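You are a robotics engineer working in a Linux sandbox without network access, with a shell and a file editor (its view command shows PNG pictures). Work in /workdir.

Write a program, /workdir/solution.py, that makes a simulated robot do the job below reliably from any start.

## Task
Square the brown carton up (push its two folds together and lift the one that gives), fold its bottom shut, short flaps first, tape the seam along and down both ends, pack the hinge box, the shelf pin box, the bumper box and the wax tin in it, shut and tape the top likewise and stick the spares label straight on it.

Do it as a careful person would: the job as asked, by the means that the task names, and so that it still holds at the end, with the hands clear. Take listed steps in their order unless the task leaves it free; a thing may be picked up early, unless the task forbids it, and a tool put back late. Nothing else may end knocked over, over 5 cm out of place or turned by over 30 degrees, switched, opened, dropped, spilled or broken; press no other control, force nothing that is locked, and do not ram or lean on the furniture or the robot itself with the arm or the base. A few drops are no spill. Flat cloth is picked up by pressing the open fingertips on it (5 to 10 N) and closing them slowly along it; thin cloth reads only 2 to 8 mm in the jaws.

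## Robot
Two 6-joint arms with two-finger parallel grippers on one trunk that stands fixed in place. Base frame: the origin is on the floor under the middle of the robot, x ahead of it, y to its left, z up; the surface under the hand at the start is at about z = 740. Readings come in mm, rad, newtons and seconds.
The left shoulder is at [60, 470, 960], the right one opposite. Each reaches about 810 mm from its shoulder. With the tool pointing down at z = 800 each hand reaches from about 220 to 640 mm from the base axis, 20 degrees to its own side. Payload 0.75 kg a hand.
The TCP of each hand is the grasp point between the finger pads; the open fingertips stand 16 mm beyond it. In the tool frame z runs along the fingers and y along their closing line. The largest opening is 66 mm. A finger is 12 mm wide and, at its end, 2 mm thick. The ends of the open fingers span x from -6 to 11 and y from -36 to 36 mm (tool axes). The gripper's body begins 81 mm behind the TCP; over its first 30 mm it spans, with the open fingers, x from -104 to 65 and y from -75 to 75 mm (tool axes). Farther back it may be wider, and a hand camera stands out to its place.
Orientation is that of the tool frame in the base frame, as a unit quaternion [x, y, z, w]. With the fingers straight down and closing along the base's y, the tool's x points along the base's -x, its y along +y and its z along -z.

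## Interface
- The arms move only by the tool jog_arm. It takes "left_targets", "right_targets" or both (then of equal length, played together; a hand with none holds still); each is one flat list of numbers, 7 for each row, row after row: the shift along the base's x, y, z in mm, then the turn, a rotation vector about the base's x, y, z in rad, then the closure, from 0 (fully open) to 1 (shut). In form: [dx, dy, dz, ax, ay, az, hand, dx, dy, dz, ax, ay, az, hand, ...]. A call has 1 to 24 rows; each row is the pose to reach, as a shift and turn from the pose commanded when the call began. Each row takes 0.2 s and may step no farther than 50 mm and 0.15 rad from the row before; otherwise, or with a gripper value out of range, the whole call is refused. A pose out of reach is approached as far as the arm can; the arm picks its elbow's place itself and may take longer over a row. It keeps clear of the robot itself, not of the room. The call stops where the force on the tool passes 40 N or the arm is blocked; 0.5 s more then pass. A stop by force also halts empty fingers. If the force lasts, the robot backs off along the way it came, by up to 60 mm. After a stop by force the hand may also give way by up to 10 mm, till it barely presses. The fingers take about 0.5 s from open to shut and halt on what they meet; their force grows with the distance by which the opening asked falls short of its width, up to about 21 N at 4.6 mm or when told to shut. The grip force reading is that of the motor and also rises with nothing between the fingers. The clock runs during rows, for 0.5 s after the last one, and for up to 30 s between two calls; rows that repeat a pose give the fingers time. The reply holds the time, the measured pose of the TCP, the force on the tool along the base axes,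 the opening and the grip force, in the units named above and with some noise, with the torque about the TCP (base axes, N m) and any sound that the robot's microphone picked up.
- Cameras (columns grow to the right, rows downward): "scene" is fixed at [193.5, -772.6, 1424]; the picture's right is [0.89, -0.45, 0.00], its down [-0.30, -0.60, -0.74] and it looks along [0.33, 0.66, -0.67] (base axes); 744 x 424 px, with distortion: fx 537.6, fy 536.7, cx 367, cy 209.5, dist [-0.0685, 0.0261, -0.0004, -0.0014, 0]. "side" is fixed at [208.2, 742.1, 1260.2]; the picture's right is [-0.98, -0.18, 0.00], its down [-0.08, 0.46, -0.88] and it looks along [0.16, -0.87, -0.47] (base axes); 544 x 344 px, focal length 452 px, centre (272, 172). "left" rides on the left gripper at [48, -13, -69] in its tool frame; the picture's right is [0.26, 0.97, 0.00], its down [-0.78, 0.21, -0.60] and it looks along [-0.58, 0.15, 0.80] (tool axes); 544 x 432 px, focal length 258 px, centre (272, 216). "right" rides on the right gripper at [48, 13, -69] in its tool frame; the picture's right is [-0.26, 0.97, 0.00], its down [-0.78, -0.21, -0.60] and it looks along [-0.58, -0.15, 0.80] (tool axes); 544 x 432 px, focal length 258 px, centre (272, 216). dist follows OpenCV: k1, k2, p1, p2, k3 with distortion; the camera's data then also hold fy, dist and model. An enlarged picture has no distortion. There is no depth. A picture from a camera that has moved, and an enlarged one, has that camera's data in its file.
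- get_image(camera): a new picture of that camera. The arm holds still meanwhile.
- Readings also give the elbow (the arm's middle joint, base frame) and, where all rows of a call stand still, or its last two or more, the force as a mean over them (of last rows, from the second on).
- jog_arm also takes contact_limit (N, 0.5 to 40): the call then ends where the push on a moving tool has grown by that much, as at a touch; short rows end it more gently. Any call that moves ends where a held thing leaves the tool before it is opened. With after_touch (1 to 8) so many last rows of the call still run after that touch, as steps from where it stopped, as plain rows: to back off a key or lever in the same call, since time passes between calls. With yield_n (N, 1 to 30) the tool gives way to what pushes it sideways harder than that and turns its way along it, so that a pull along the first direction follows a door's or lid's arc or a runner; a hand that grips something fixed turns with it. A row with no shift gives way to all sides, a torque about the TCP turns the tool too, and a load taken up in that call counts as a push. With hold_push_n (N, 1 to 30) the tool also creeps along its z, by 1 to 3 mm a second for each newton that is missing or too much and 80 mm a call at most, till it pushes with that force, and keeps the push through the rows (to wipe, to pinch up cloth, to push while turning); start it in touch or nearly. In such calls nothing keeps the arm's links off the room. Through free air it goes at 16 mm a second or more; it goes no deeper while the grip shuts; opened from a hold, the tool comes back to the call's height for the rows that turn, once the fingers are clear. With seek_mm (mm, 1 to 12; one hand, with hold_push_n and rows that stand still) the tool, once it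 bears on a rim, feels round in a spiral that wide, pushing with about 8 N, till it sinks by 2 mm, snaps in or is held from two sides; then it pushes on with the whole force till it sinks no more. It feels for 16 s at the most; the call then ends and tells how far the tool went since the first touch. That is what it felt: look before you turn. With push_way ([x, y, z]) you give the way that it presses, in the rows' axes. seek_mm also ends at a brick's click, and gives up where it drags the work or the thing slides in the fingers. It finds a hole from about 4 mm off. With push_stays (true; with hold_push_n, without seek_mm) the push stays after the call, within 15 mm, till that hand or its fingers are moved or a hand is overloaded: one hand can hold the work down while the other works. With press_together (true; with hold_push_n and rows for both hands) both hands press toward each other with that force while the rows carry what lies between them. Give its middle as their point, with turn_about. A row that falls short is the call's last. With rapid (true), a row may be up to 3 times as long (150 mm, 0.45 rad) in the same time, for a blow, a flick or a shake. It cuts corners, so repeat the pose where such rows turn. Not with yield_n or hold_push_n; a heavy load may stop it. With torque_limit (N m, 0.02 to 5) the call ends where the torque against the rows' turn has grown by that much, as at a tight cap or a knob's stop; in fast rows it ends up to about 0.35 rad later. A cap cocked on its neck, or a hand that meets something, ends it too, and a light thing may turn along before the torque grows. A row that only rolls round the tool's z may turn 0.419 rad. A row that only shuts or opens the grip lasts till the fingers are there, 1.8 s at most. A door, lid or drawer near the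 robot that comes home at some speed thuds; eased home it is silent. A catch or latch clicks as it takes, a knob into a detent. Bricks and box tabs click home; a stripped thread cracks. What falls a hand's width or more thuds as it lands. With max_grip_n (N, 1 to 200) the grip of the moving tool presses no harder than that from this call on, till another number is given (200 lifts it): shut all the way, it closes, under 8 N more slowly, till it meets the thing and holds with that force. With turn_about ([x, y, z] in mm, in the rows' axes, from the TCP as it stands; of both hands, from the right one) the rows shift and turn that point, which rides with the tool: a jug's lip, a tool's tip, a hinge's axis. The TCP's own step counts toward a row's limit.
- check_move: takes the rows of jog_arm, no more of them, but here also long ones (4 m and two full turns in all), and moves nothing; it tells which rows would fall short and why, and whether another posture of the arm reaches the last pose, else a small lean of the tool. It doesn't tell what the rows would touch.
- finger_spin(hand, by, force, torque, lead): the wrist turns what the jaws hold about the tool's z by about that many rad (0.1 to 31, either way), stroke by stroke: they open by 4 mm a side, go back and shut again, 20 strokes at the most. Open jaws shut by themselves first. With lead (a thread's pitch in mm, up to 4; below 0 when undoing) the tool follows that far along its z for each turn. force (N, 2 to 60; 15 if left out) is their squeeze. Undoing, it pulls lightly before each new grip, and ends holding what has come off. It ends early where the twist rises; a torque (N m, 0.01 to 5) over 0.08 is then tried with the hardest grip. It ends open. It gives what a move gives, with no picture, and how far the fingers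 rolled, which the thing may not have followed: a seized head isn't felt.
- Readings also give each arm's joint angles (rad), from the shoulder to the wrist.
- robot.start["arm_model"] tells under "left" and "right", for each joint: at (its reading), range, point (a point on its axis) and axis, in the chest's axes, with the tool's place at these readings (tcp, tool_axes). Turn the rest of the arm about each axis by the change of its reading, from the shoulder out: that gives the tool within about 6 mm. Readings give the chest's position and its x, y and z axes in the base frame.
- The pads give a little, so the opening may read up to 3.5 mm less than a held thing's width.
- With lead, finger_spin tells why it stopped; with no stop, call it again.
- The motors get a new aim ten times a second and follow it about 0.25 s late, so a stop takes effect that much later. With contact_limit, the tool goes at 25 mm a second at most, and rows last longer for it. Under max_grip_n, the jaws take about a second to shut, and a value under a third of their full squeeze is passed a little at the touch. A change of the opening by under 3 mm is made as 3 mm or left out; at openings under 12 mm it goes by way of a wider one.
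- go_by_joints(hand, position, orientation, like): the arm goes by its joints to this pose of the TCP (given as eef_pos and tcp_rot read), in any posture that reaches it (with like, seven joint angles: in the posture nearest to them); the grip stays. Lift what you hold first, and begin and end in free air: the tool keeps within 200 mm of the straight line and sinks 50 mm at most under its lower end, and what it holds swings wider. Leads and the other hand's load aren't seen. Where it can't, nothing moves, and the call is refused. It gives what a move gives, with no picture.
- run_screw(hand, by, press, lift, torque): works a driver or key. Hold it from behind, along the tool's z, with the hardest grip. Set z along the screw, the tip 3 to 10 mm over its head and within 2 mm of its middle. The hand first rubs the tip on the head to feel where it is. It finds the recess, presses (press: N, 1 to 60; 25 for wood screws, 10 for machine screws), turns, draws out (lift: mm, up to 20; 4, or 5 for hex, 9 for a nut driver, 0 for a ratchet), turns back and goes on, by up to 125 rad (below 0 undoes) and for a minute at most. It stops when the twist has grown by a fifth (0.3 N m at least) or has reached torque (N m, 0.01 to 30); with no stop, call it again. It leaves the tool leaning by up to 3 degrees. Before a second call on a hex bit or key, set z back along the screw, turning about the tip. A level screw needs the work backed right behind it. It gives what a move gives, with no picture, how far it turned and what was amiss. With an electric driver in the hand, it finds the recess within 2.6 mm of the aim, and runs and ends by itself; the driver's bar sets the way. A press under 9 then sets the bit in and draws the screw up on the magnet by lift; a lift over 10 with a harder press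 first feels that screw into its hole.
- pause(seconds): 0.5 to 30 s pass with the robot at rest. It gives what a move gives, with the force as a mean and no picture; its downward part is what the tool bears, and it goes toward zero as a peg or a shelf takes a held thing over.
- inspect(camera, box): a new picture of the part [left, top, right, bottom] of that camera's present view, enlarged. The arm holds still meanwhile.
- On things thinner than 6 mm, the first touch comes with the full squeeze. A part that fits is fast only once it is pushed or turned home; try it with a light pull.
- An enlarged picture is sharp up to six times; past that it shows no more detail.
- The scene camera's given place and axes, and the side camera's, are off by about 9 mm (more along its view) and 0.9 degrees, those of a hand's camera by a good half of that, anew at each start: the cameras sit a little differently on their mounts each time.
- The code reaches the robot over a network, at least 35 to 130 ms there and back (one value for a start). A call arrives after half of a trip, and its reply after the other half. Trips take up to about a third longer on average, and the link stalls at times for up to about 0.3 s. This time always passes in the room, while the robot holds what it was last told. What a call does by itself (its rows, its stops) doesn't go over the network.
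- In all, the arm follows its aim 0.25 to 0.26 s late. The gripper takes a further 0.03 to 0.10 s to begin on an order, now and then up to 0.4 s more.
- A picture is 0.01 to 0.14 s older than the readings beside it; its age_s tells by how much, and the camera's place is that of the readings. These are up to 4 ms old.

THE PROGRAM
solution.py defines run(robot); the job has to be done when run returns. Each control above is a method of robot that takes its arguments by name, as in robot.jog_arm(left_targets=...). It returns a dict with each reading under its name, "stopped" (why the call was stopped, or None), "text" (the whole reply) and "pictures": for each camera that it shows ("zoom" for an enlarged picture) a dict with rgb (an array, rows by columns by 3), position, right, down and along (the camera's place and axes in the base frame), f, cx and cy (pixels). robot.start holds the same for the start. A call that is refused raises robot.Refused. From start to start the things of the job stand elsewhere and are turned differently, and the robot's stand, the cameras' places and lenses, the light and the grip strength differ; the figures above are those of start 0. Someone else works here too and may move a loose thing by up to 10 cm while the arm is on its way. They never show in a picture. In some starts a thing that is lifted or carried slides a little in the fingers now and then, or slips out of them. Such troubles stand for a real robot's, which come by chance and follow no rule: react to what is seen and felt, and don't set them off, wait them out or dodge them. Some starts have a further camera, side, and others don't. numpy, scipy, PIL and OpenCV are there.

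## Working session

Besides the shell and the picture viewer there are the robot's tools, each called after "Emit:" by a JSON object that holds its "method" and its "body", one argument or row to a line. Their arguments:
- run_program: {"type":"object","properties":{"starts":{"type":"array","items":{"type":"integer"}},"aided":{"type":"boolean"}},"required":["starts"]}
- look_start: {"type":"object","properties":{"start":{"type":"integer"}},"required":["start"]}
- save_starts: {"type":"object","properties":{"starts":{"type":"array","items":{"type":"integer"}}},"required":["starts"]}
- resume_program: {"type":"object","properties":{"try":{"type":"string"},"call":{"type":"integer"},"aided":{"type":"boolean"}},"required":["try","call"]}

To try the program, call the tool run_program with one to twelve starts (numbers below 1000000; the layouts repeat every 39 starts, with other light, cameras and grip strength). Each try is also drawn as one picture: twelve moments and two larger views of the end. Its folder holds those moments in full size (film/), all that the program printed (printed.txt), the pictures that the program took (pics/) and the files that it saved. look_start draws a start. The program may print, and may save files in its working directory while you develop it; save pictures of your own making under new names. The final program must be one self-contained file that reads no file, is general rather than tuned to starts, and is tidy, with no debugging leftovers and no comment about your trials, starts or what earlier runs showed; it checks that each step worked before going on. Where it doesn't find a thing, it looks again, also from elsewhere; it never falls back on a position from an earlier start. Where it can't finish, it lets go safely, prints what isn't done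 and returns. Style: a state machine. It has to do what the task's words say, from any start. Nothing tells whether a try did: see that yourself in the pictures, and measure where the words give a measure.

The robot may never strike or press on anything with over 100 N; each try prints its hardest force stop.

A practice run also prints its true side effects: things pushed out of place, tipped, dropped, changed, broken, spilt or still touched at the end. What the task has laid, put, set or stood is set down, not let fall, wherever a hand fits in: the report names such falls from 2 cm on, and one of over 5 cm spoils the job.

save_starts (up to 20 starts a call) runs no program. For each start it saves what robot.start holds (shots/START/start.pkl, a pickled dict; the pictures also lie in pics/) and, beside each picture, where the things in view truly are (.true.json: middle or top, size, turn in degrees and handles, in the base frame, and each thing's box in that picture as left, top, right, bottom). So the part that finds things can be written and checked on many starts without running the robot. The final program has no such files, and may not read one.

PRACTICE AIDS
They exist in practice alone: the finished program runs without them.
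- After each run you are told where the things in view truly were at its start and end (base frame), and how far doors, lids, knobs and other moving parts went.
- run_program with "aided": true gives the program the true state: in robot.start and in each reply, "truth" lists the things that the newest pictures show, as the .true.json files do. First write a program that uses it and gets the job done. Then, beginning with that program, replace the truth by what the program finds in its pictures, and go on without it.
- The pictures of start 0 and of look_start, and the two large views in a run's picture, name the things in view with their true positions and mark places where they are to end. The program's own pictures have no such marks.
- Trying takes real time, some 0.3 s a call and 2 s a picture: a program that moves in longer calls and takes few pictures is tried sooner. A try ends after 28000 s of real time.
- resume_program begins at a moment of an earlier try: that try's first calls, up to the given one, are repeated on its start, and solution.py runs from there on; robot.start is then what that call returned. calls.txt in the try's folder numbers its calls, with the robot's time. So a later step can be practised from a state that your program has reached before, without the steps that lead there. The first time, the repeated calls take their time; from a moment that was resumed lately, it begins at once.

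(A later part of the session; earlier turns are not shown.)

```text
truly, at the start (base frame, mm): hinge box middle [323.0, -25.0, 760.0], turned -139.0 degrees; brown carton inside top [378.0, -286.0, 828.0], turned -82.0 degrees; shelf pin box middle [293.0, 129.0, 755.0], turned 107.0 degrees; bumper box middle [479.0, 72.0, 752.0], turned 16.0 degrees; wax tin middle [499.0, -71.0, 757.0], turned -89.0 degrees; spares label middle [619.0, -53.0, 815.0], turned -78.0 degrees; brown carton front bottom flap middle [329.0, -293.0, 742.0], turned to 0.0 degrees (shut 90.0, open 0.0); brown carton left bottom flap middle [328.0, -258.0, 749.0], turned to 0.0 degrees (shut 90.0, open 0.0); brown carton left wall middle [417.0, -245.0, 749.0], turned to 2.0 degrees (shut 90.0, open 0.0); brown carton back bottom flap middle [353.0, -462.0, 752.0], turned to 0.0 degrees (shut 90.0, open 0.0); brown carton back wall middle [446.0, -448.0, 752.0], turned to 178.0 degrees (shut 90.0, open 0.0); brown carton right bottom flap middle [362.0, -496.0, 745.0], turned to -0.0 degrees (shut 90.0, open 0.0); brown carton left top flap middle [506.0, -233.0, 749.0], turned to 0.0 degrees (shut 90.0, open 0.0); brown carton front top flap middle [515.0, -267.0, 742.0], turned to 0.0 degrees (shut 90.0, open 0.0); brown carton right wall middle [451.0, -483.0, 745.0], turned to 2.0 degrees (shut 90.0, open 0.0); brown carton back top flap middle [539.0, -435.0, 752.0], turned to 0.0 degrees (shut 90.0, open 0.0)
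truly, at the end (base frame, mm): brown carton middle [326.0, -263.0, 793.0], turned 163.0 degrees; hinge box middle [360.0, -166.0, 764.0], turned -107.0 degrees; brown carton inside top [352.0, -180.0, 748.0], turned 163.0 degrees; shelf pin box middle [348.0, -203.0, 799.0], turned 73.0 degrees; bumper box middle [346.0, -200.0, 826.0], turned 70.0 degrees; wax tin middle [369.0, -134.0, 801.0], turned -15.0 degrees; spares label middle [371.0, 468.0, 1057.0], turned 13.0 degrees; brown carton front top flap middle [314.0, -304.0, 847.0], turned to -86.3 degrees (shut 90.0, open 0.0); brown carton left top flap middle [430.0, -203.0, 838.0], turned to 92.1 degrees (shut 90.0, open 0.0); brown carton left wall middle [471.0, -217.0, 793.0], turned to 91.6 degrees (shut 90.0, open 0.0); red tape gun middle [477.0, -671.0, 769.0], turned -11.0 degrees; brown carton right top flap middle [279.0, -158.0, 838.0], turned to 92.8 degrees (shut 90.0, open 0.0); brown carton front bottom flap middle [339.0, -222.0, 742.0], turned to 89.7 degrees (shut 90.0, open 0.0)
truly, parts that move: brown carton front bottom flap turns from 90 (shut) to 0 (open) degrees: 0 at the start, 0 to 90.4 on the way, 89.7 at the end; brown carton left bottom flap turns from 90 (shut) to 0 (open) degrees: 0 at the start, 0 to 150.2 on the way, 89.7 at the end; brown carton left wall turns from 90 (shut) to 0 (open) degrees: 2 at the start, 2 to 135 on the way, 91.6 at the end; brown carton back bottom flap turns from 90 (shut) to 0 (open) degrees: 0 at the start, -2.4 to 90.3 on the way, 89.7 at the end; brown carton back wall turns from 90 (shut) to 0 (open) degrees: 178 at the start, 45 to 178 on the way, 88.4 at the end; brown carton right bottom flap turns from 90 (shut) to 0 (open) degrees: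 -0 at the start, -0 to 152.5 on the way, 89.7 at the end; brown carton left top flap turns from 90 (shut) to 0 (open) degrees: 0 at the start, 0 to 151.3 on the way, 92.1 at the end; brown carton front top flap turns from 90 (shut) to 0 (open) degrees: 0 at the start, -139.9 to 0.6 on the way, -86.3 at the end
pack: the fingers do not get round the hinge box
finish: the label does not show on the carton
finish: the label does not show on the carton
finish: the label does not show on the carton
finish: the label does not show on the carton
finish: the label does not show on the carton
finish: the label does not show on the carton
Not done: sticking the label on

start 229: the program ran to its end; ended at 1410 s after 715 calls; force stops 0; side effects: none; picture: runs/135_start229/film.png
truly, at the start (base frame, mm): brown carton middle [460.0, -48.0, 742.0], turned -90.0 degrees; hinge box middle [398.0, 156.0, 760.0], turned -9.0 degrees; brown carton inside top [415.0, -48.0, 828.0], turned -90.0 degrees; shelf pin box middle [362.0, 288.0, 755.0], turned -65.0 degrees; bumper box middle [520.0, 231.0, 752.0], turned 81.0 degrees; wax tin middle [500.0, 125.0, 757.0], turned -154.0 degrees; spares label middle [605.0, 192.0, 815.0], turned -90.0 degrees; brown carton front bottom flap middle [366.0, -48.0, 742.0], turned to 0.0 degrees (shut 90.0, open 0.0); brown carton left bottom flap middle [370.0, -13.0, 749.0], turned to 0.0 degrees (shut 90.0, open 0.0); brown carton back bottom flap middle [366.0, -218.0, 752.0], turned to 0.0 degrees (shut 90.0, open 0.0); brown carton left wall middle [460.0, -13.0, 749.0], turned to 2.0 degrees (shut 90.0, open 0.0); brown carton back wall middle [460.0, -218.0, 752.0], turned to 178.0 degrees (shut 90.0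, open 0.0); brown carton right bottom flap middle [370.0, -253.0, 745.0], turned to -0.0 degrees (shut 90.0, open 0.0); brown carton right wall middle [460.0, -253.0, 745.0], turned to 2.0 degrees (shut 90.0, open 0.0); brown carton left top flap middle [550.0, -13.0, 749.0], turned to 0.0 degrees (shut 90.0, open 0.0); brown carton front top flap middle [554.0, -48.0, 742.0], turned to 0.0 degrees (shut 90.0, open 0.0)
truly, at the end (base frame, mm): brown carton middle [466.0, -154.0, 792.0], turned -89.0 degrees; hinge box middle [367.0, -152.0, 763.0], turned -179.0 degrees; brown carton inside top [379.0, -155.0, 748.0], turned -89.0 degrees; shelf pin box middle [403.0, -154.0, 798.0], turned 0.0 degrees; bumper box middle [399.0, -153.0, 826.0], turned 180.0 degrees; wax tin middle [331.0, -153.0, 800.0], turned 26.0 degrees; spares label middle [335.0, -148.0, 845.0], turned 180.0 degrees; red tape gun middle [474.0, -481.0, 769.0], turned 11.0 degrees; brown carton right top flap middle [380.0, -232.0, 837.0], turned to 93.1 degrees (shut 90.0, open 0.0); brown carton right wall middle [380.0, -275.0, 792.0], turned to 90.8 degrees (shut 90.0, open 0.0); packing tape roll middle [460.0, -643.0, 764.0], turned 90.0 degrees; brown carton front top flap middle [423.0, -154.0, 843.0], turned to 90.3 degrees (shut 90.0, open 0.0); brown carton back top flap middle [335.0, -153.0, 843.0], turned to 90.4 degrees (shut 90.0, open 0.0); brown carton right bottom flap middle [380.0, -232.0, 745.0], turned to 89.7 degrees (shut 90.0, open 0.0)
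truly, parts that move: brown carton front bottom flap turns from 90 (shut) to 0 (open) degrees: 0 at the start, -0.9 to 90.4 on the way, 90 at the end; brown carton left bottom flap turns from 90 (shut) to 0 (open) degrees: 0 at the start, 0 to 153 on the way, 89.7 at the end; brown carton back bottom flap turns from 90 (shut) to 0 (open) degrees: 0 at the start, -2.4 to 90.4 on the way, 90 at the end; brown carton left wall turns from 90 (shut) to 0 (open) degrees: 2 at the start, 2 to 135 on the way, 90.8 at the end; brown carton back wall turns from 90 (shut) to 0 (open) degrees: 178 at the start, 45 to 178 on the way, 89.2 at the end; brown carton right bottom flap turns from 90 (shut) to 0 (open) degrees: -0 at the start, -0 to 152.7 on the way, 89.7 at the end; brown carton right wall turns from 90 (shut) to 0 (open) degrees: 2 at the start, 2 to 135 on the way, 90.8 at the end; brown carton left top flap turns from 90 (shut) to 0 (open) degrees: 0 at the start, 0 to 152 on the way, 92.5 at the end
The carton is packed, taped and labelled; the label is 1 degrees off the seam.

start 230: the program ran to its end; ended at 1365 s after 719 calls; force stops 0; side effects: none; picture: runs/135_start230/film.png
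truly, at the start (base frame, mm): brown carton middle [343.0, -147.0, 742.0], turned -86.0 degrees; hinge box middle [420.0, 186.0, 760.0], turned 86.0 degrees; brown carton inside top [299.0, -151.0, 828.0], turned -86.0 degrees; shelf pin box middle [595.0, 198.0, 755.0], turned -92.0 degrees; bumper box middle [289.0, 108.0, 752.0], turned -106.0 degrees; wax tin middle [371.0, 49.0, 757.0], turned -9.0 degrees; spares label middle [611.0, 71.0, 815.0], turned -92.0 degrees; brown carton left wall middle [341.0, -112.0, 749.0], turned to 2.0 degrees (shut 90.0, open 0.0); brown carton front top flap middle [437.0, -140.0, 742.0], turned to 0.0 degrees (shut 90.0, open 0.0); brown carton left top flap middle [430.0, -105.0, 749.0], turned to 0.0 degrees (shut 90.0, open 0.0); brown carton back wall middle [357.0, -317.0, 752.0], turned to 178.0 degrees (shut 90.0, open 0.0); brown carton back top flap middle [450.0, -309.0, 752.0], turned to 0.0 degrees (shut 90.0, open 0.0); brown carton left bottom flap middle [251.0, -119.0, 749.0], turned to 0.0 degrees (shut 90.0, open 0.0); brown carton front bottom flap middle [250.0, -154.0, 742.0], turned to 0.0 degrees (shut 90.0, open 0.0); brown carton back bottom flap middle [263.0, -324.0, 752.0], turned to 0.0 degrees (shut 90.0, open 0.0); label feeder middle [636.0, 70.0, 777.0], turned -92.0 degrees
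truly, at the end (base frame, mm): brown carton middle [436.0, -157.0, 792.0], turned -88.0 degrees; hinge box middle [332.0, -160.0, 763.0], turned -178.0 degrees; brown carton inside top [349.0, -160.0, 748.0], turned -88.0 degrees; shelf pin box middle [374.0, -156.0, 798.0], turned 2.0 degrees; bumper box middle [367.0, -159.0, 826.0], turned 2.0 degrees; wax tin middle [300.0, -159.0, 800.0], turned 174.0 degrees; spares label middle [306.0, -150.0, 845.0], turned -179.0 degrees; red tape gun middle [422.0, -568.0, 769.0], turned -2.0 degrees; brown carton right top flap middle [353.0, -236.0, 837.0], turned to 92.9 degrees (shut 90.0, open 0.0); brown carton right wall middle [353.0, -279.0, 792.0], turned to 92.0 degrees (shut 90.0, open 0.0); brown carton front top flap middle [393.0, -159.0, 843.0], turned to 90.2 degrees (shut 90.0, open 0.0); brown carton back top flap middle [305.0, -155.0, 843.0], turned to 90.3 degrees (shut 90.0, open 0.0); packing tape roll middle [410.0, -743.0, 764.0], turned 90.0 degrees
truly, parts that move: brown carton left wall turns from 90 (shut) to 0 (open) degrees: 2 at the start, 2 to 135 on the way, 92 at the end; brown carton front top flap turns from 90 (shut) to 0 (open) degrees: 0 at the start, -83.4 to 90.4 on the way, 90.2 at the end; brown carton left top flap turns from 90 (shut) to 0 (open) degrees: 0 at the start, 0 to 151.2 on the way, 92 at the end; brown carton back wall turns from 90 (shut) to 0 (open) degrees: 178 at the start, 45 to 178 on the way, 88 at the end; brown carton back top flap turns from 90 (shut) to 0 (open) degrees: 0 at the start, -82 to 90.3 on the way, 90.3 at the end; brown carton left bottom flap turns from 90 (shut) to 0 (open) degrees: 0 at the start, 0 to 153.2 on the way, 89.7 at the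 end; brown carton front bottom flap turns from 90 (shut) to 0 (open) degrees: 0 at the start, 0 to 90.3 on the way, 90 at the end; brown carton back bottom flap turns from 90 (shut) to 0 (open) degrees: 0 at the start, -1.9 to 90.4 on the way, 90 at the end
clear: the bumper box has been moved
The carton is packed, taped and labelled; the label is 0 degrees off the seam.

start 231: the program ran to its end; ended at 1356 s after 723 calls; force stops 0; side effects: none; picture: runs/135_start231/film.png
truly, at the start (base frame, mm): brown carton middle [471.0, -105.0, 742.0], turned -96.0 degrees; hinge box middle [338.0, 55.0, 760.0], turned -3.0 degrees; brown carton inside top [427.0, -100.0, 828.0], turned -96.0 degrees; shelf pin box middle [366.0, 287.0, 755.0], turned 90.0 degrees; bumper box middle [527.0, 289.0, 752.0], turned 26.0 degrees; wax tin middle [449.0, 143.0, 757.0], turned -68.0 degrees; spares label middle [612.0, 136.0, 815.0], turned -63.0 degrees; brown carton front bottom flap middle [378.0, -95.0, 742.0], turned to 0.0 degrees (shut 90.0, open 0.0); brown carton left bottom flap middle [386.0, -60.0, 749.0], turned to 0.0 degrees (shut 90.0, open 0.0); brown carton back bottom flap middle [360.0, -264.0, 752.0], turned to 0.0 degrees (shut 90.0, open 0.0); brown carton left wall middle [475.0, -70.0, 749.0], turned to 2.0 degrees (shut 90.0, open 0.0); brown carton right bottom flap middle [361.0, -299.0, 745.0], turned to -0.0 degrees (shut 90.0, open 0.0); brown carton back wall middle [454.0, -274.0, 752.0], turned to 178.0 degrees (shut 90.0, open 0.0); brown carton right wall middle [450.0, -309.0, 745.0], turned to 2.0 degrees (shut 90.0, open 0.0); brown carton left top flap middle [565.0, -79.0, 749.0], turned to 0.0 degrees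 (shut 90.0, open 0.0); brown carton front top flap middle [565.0, -115.0, 742.0], turned to 0.0 degrees (shut 90.0, open 0.0)
truly, at the end (base frame, mm): brown carton middle [427.0, -160.0, 792.0], turned -89.0 degrees; hinge box middle [326.0, -158.0, 763.0], turned -179.0 degrees; brown carton inside top [340.0, -161.0, 748.0], turned -89.0 degrees; shelf pin box middle [362.0, -157.0, 798.0], turned -178.0 degrees; bumper box middle [362.0, -159.0, 826.0], turned -178.0 degrees; wax tin middle [290.0, -159.0, 800.0], turned 116.0 degrees; spares label middle [294.0, -152.0, 845.0], turned -180.0 degrees; brown carton right top flap middle [343.0, -238.0, 837.0], turned to 92.3 degrees (shut 90.0, open 0.0); red tape gun middle [466.0, -525.0, 769.0], turned 3.0 degrees; brown carton right wall middle [342.0, -281.0, 792.0], turned to 91.6 degrees (shut 90.0, open 0.0); brown carton front top flap middle [384.0, -161.0, 843.0], turned to 90.2 degrees (shut 90.0, open 0.0); packing tape roll middle [410.0, -693.0, 764.0], turned 90.0 degrees; brown carton back top flap middle [296.0, -157.0, 843.0], turned to 90.3 degrees (shut 90.0, open 0.0)
truly, parts that move: brown carton front bottom flap turns from 90 (shut) to 0 (open) degrees: 0 at the start, 0 to 90.4 on the way, 90 at the end; brown carton left bottom flap turns from 90 (shut) to 0 (open) degrees: 0 at the start, 0 to 153 on the way, 89.7 at the end; brown carton back bottom flap turns from 90 (shut) to 0 (open) degrees: 0 at the start, -0.1 to 90.4 on the way, 90 at the end; brown carton left wall turns from 90 (shut) to 0 (open) degrees: 2 at the start, 2 to 135 on the way, 91.6 at the end; brown carton right bottom flap turns from 90 (shut) to 0 (open) degrees: -0 at the start, -0 to 152.1 on the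 way, 89.7 at the end; brown carton back wall turns from 90 (shut) to 0 (open) degrees: 178 at the start, 45 to 178 on the way, 88.4 at the end; brown carton right wall turns from 90 (shut) to 0 (open) degrees: 2 at the start, 2 to 135 on the way, 91.6 at the end; brown carton left top flap turns from 90 (shut) to 0 (open) degrees: 0 at the start, 0 to 151.9 on the way, 92.2 at the end
The carton is packed, taped and labelled; the label is 0 degrees off the seam.

start 232: the program ran to its end; ended at 976 s after 479 calls; force stops 0; side effects: none; picture: runs/135_start232/film.png
truly, at the start (base frame, mm): brown carton middle [389.0, -163.0, 742.0], turned -74.0 degrees; hinge box middle [395.0, 38.0, 760.0], turned 8.0 degrees; brown carton inside top [346.0, -176.0, 828.0], turned -74.0 degrees; shelf pin box middle [496.0, 252.0, 755.0], turned 64.0 degrees; bumper box middle [376.0, 273.0, 752.0], turned 58.0 degrees; wax tin middle [336.0, 144.0, 757.0], turned -144.0 degrees; spares label middle [594.0, 147.0, 815.0], turned -82.0 degrees; brown carton left bottom flap middle [293.0, -155.0, 749.0], turned to 0.0 degrees (shut 90.0, open 0.0); brown carton left wall middle [379.0, -129.0, 749.0], turned to 2.0 degrees (shut 90.0, open 0.0); brown carton front bottom flap middle [299.0, -190.0, 742.0], turned to 0.0 degrees (shut 90.0, open 0.0); brown carton left top flap middle [465.0, -104.0, 749.0], turned to 0.0 degrees (shut 90.0, open 0.0); brown carton front top flap middle [479.0, -136.0, 742.0], turned to 0.0 degrees (shut 90.0, open 0.0); brown carton back bottom flap middle [347.0, -352.0, 752.0], turned to 0.0 degrees (shut 90.0, open 0.0); brown carton back wall middle [437.0, -326.0, 752.0], turned to 178.0 degrees (shut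 90.0, open 0.0); brown carton right bottom flap middle [361.0, -385.0, 745.0], turned to -0.0 degrees (shut 90.0, open 0.0); brown carton right wall middle [447.0, -360.0, 745.0], turned to 2.0 degrees (shut 90.0, open 0.0)
truly, at the end (base frame, mm): brown carton middle [293.0, -158.0, 792.0], turned 91.0 degrees; hinge box middle [392.0, -155.0, 763.0], turned 0.0 degrees; brown carton inside top [380.0, -155.0, 748.0], turned 91.0 degrees; shelf pin box middle [496.0, 252.0, 755.0], turned 64.0 degrees; bumper box middle [376.0, 273.0, 752.0], turned 58.0 degrees; wax tin middle [431.0, -157.0, 800.0], turned 156.0 degrees; spares label middle [594.0, 147.0, 815.0], turned -82.0 degrees; brown carton left top flap middle [383.0, -280.0, 882.0], turned to 0.0 degrees (shut 90.0, open 0.0); red tape gun middle [473.0, -518.0, 769.0], turned 2.0 degrees; brown carton left wall middle [383.0, -280.0, 792.0], turned to 92.0 degrees (shut 90.0, open 0.0); brown carton back top flap middle [499.0, -159.0, 872.0], turned to -48.5 degrees (shut 90.0, open 0.0); brown carton front top flap middle [259.0, -158.0, 870.0], turned to -51.2 degrees (shut 90.0, open 0.0); brown carton left bottom flap middle [383.0, -237.0, 745.0], turned to 89.7 degrees (shut 90.0, open 0.0); packing tape roll middle [460.0, -743.0, 764.0], turned 90.0 degrees
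truly, parts that move: brown carton left bottom flap turns from 90 (shut) to 0 (open) degrees: 0 at the start, 0 to 152.9 on the way, 89.7 at the end; brown carton left wall turns from 90 (shut) to 0 (open) degrees: 2 at the start, 2 to 135 on the way, 92 at the end; brown carton front bottom flap turns from 90 (shut) to 0 (open) degrees: 0 at the start, 0 to 90.3 on the way, 90 at the end; brown carton left top flap turns from 90 (shut) to 0 (open) degrees: 0 at the start, 0 to 0 on the way, 0 at the end; brown carton front top flap turns from 90 (shut) to 0 (open) degrees: 0 at the start, -87.4 to 1.2 on the way, -51.2 at the end; brown carton back bottom flap turns from 90 (shut) to 0 (open) degrees: 0 at the start, -2.3 to 90.4 on the way, 90 at the end; brown carton back wall turns from 90 (shut) to 0 (open) degrees: 178 at the start, 45 to 178 on the way, 88 at the end; brown carton right bottom flap turns from 90 (shut) to 0 (open) degrees: -0 at the start, -0 to 150.6 on the way, 89.7 at the end
Not done: packing the shelf pin box, packing the bumper box, shutting and taping the top, sticking the label on

start 241: the program ran to its end; ended at 1559 s after 817 calls; force stops 0; side effects: none; picture: runs/135_start241/film.png
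truly, at the start (base frame, mm): brown carton middle [388.0, -103.0, 742.0], turned -81.0 degrees; hinge box middle [338.0, 127.0, 760.0], turned 0.0 degrees; brown carton inside top [344.0, -110.0, 828.0], turned -81.0 degrees; shelf pin box middle [449.0, 182.0, 755.0], turned 165.0 degrees; bumper box middle [433.0, 92.0, 752.0], turned 99.0 degrees; wax tin middle [532.0, 309.0, 757.0], turned -143.0 degrees; spares label middle [638.0, 155.0, 815.0], turned -91.0 degrees; brown carton left wall middle [383.0, -69.0, 749.0], turned to 2.0 degrees (shut 90.0, open 0.0); brown carton front bottom flap middle [296.0, -117.0, 742.0], turned to 0.0 degrees (shut 90.0, open 0.0); brown carton left bottom flap middle [294.0, -82.0, 749.0], turned to 0.0 degrees (shut 90.0, open 0.0); brown carton front top flap middle [481.0, -90.0, 742.0], turned to 0.0 degrees (shut 90.0, open 0.0); brown carton left top flap middle [472.0, -55.0, 749.0], turned to 0.0 degrees (shut 90.0, open 0.0); brown carton back wall middle [414.0, -271.0, 752.0], turned to 178.0 degrees (shut 90.0, open 0.0); brown carton back bottom flap middle [321.0, -285.0, 752.0], turned to 0.0 degrees (shut 90.0, open 0.0); brown carton back top flap middle [506.0, -258.0, 752.0], turned to 0.0 degrees (shut 90.0, open 0.0); brown carton right wall middle [419.0, -306.0, 745.0], turned to 2.0 degrees (shut 90.0, open 0.0)
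truly, at the end (base frame, mm): brown carton middle [465.0, -157.0, 792.0], turned -89.0 degrees; hinge box middle [364.0, -158.0, 763.0], turned -179.0 degrees; brown carton inside top [378.0, -158.0, 748.0], turned -89.0 degrees; shelf pin box middle [402.0, -157.0, 798.0], turned -178.0 degrees; bumper box middle [400.0, -156.0, 826.0], turned -179.0 degrees; wax tin middle [329.0, -160.0, 800.0], turned 39.0 degrees; spares label middle [334.0, -150.0, 845.0], turned -179.0 degrees; brown carton right top flap middle [380.0, -235.0, 838.0], turned to 92.0 degrees (shut 90.0, open 0.0); brown carton right wall middle [379.0, -279.0, 792.0], turned to 91.0 degrees (shut 90.0, open 0.0); red tape gun middle [513.0, -485.0, 769.0], turned 24.0 degrees; brown carton front top flap middle [422.0, -158.0, 843.0], turned to 90.3 degrees (shut 90.0, open 0.0); brown carton back top flap middle [334.0, -156.0, 843.0], turned to 90.3 degrees (shut 90.0, open 0.0); packing tape roll middle [460.0, -693.0, 764.0], turned 90.0 degrees; brown carton right bottom flap middle [380.0, -235.0, 745.0], turned to 89.7 degrees (shut 90.0, open 0.0)
truly, parts that move: brown carton left wall turns from 90 (shut) to 0 (open) degrees: 2 at the start, 2 to 135 on the way, 91 at the end; brown carton front bottom flap turns from 90 (shut) to 0 (open) degrees: 0 at the start, 0 to 90.4 on the way, 90 at the end; brown carton left bottom flap turns from 90 (shut) to 0 (open) degrees: 0 at the start, 0 to 151.4 on the way, 89.7 at the end; brown carton front top flap turns from 90 (shut) to 0 (open) degrees: 0 at the start, -81.6 to 90.4 on the way, 90.3 at the end; brown carton left top flap turns from 90 (shut) to 0 (open) degrees: 0 at the start, 0 to 150.2 on the way, 91.3 at the end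; brown carton back wall turns from 90 (shut) to 0 (open) degrees: 178 at the start, 45 to 178 on the way, 89 at the end; brown carton back bottom flap turns from 90 (shut) to 0 (open) degrees: 0 at the start, -2.1 to 90.4 on the way, 90 at the end; brown carton back top flap turns from 90 (shut) to 0 (open) degrees: 0 at the start, -79.2 to 90.3 on the way, 90.3 at the end
relay: the shelf pin box has been moved
fetch_gun: stopped in row 13 (right hand): the held thing left the tool; the commanded pose is now the measured one
The carton is packed, taped and labelled; the label is 0 degrees off the seam.
```

```bash
cd /workdir && ls runs/135_start228 runs/135_start232 | head -40; cat runs/135_start232/printed.txt; tail -30 runs/135_start232/calls.txt | cut -c1-220
```

```text
runs/135_start228:
calls.txt
film
film.png
pics
printed.txt
solution.py

runs/135_start232:
calls.txt
film
film.png
pics
printed.txt
solution.py
Not done: packing the shelf pin box, packing the bumper box, shutting and taping the top, sticking the label on
450 897.3 s jog_arm
451 898.5 s jog_arm
452 899.5 s jog_arm
453 900.4 s jog_arm
454 903.8 s jog_arm
455 914.4 s pause
456 917.4 s jog_arm
457 919.6 s jog_arm
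458 919.7 s get_image
459 919.8 s get_image
460 922.6 s jog_arm
461 923.8 s jog_arm
462 927.2 s jog_arm
463 937.8 s pause
464 940.9 s jog_arm
465 943.1 s jog_arm
466 943.1 s get_image
467 943.2 s get_image
468 946.0 s jog_arm
469 947.5 s jog_arm
470 948.4 s jog_arm
471 949.4 s jog_arm
472 952.8 s jog_arm
473 963.4 s pause
474 966.5 s jog_arm
475 968.7 s jog_arm
476 968.8 s get_image
477 968.9 s get_image
478 972.7 s jog_arm
479 975.9 s jog_arm
```

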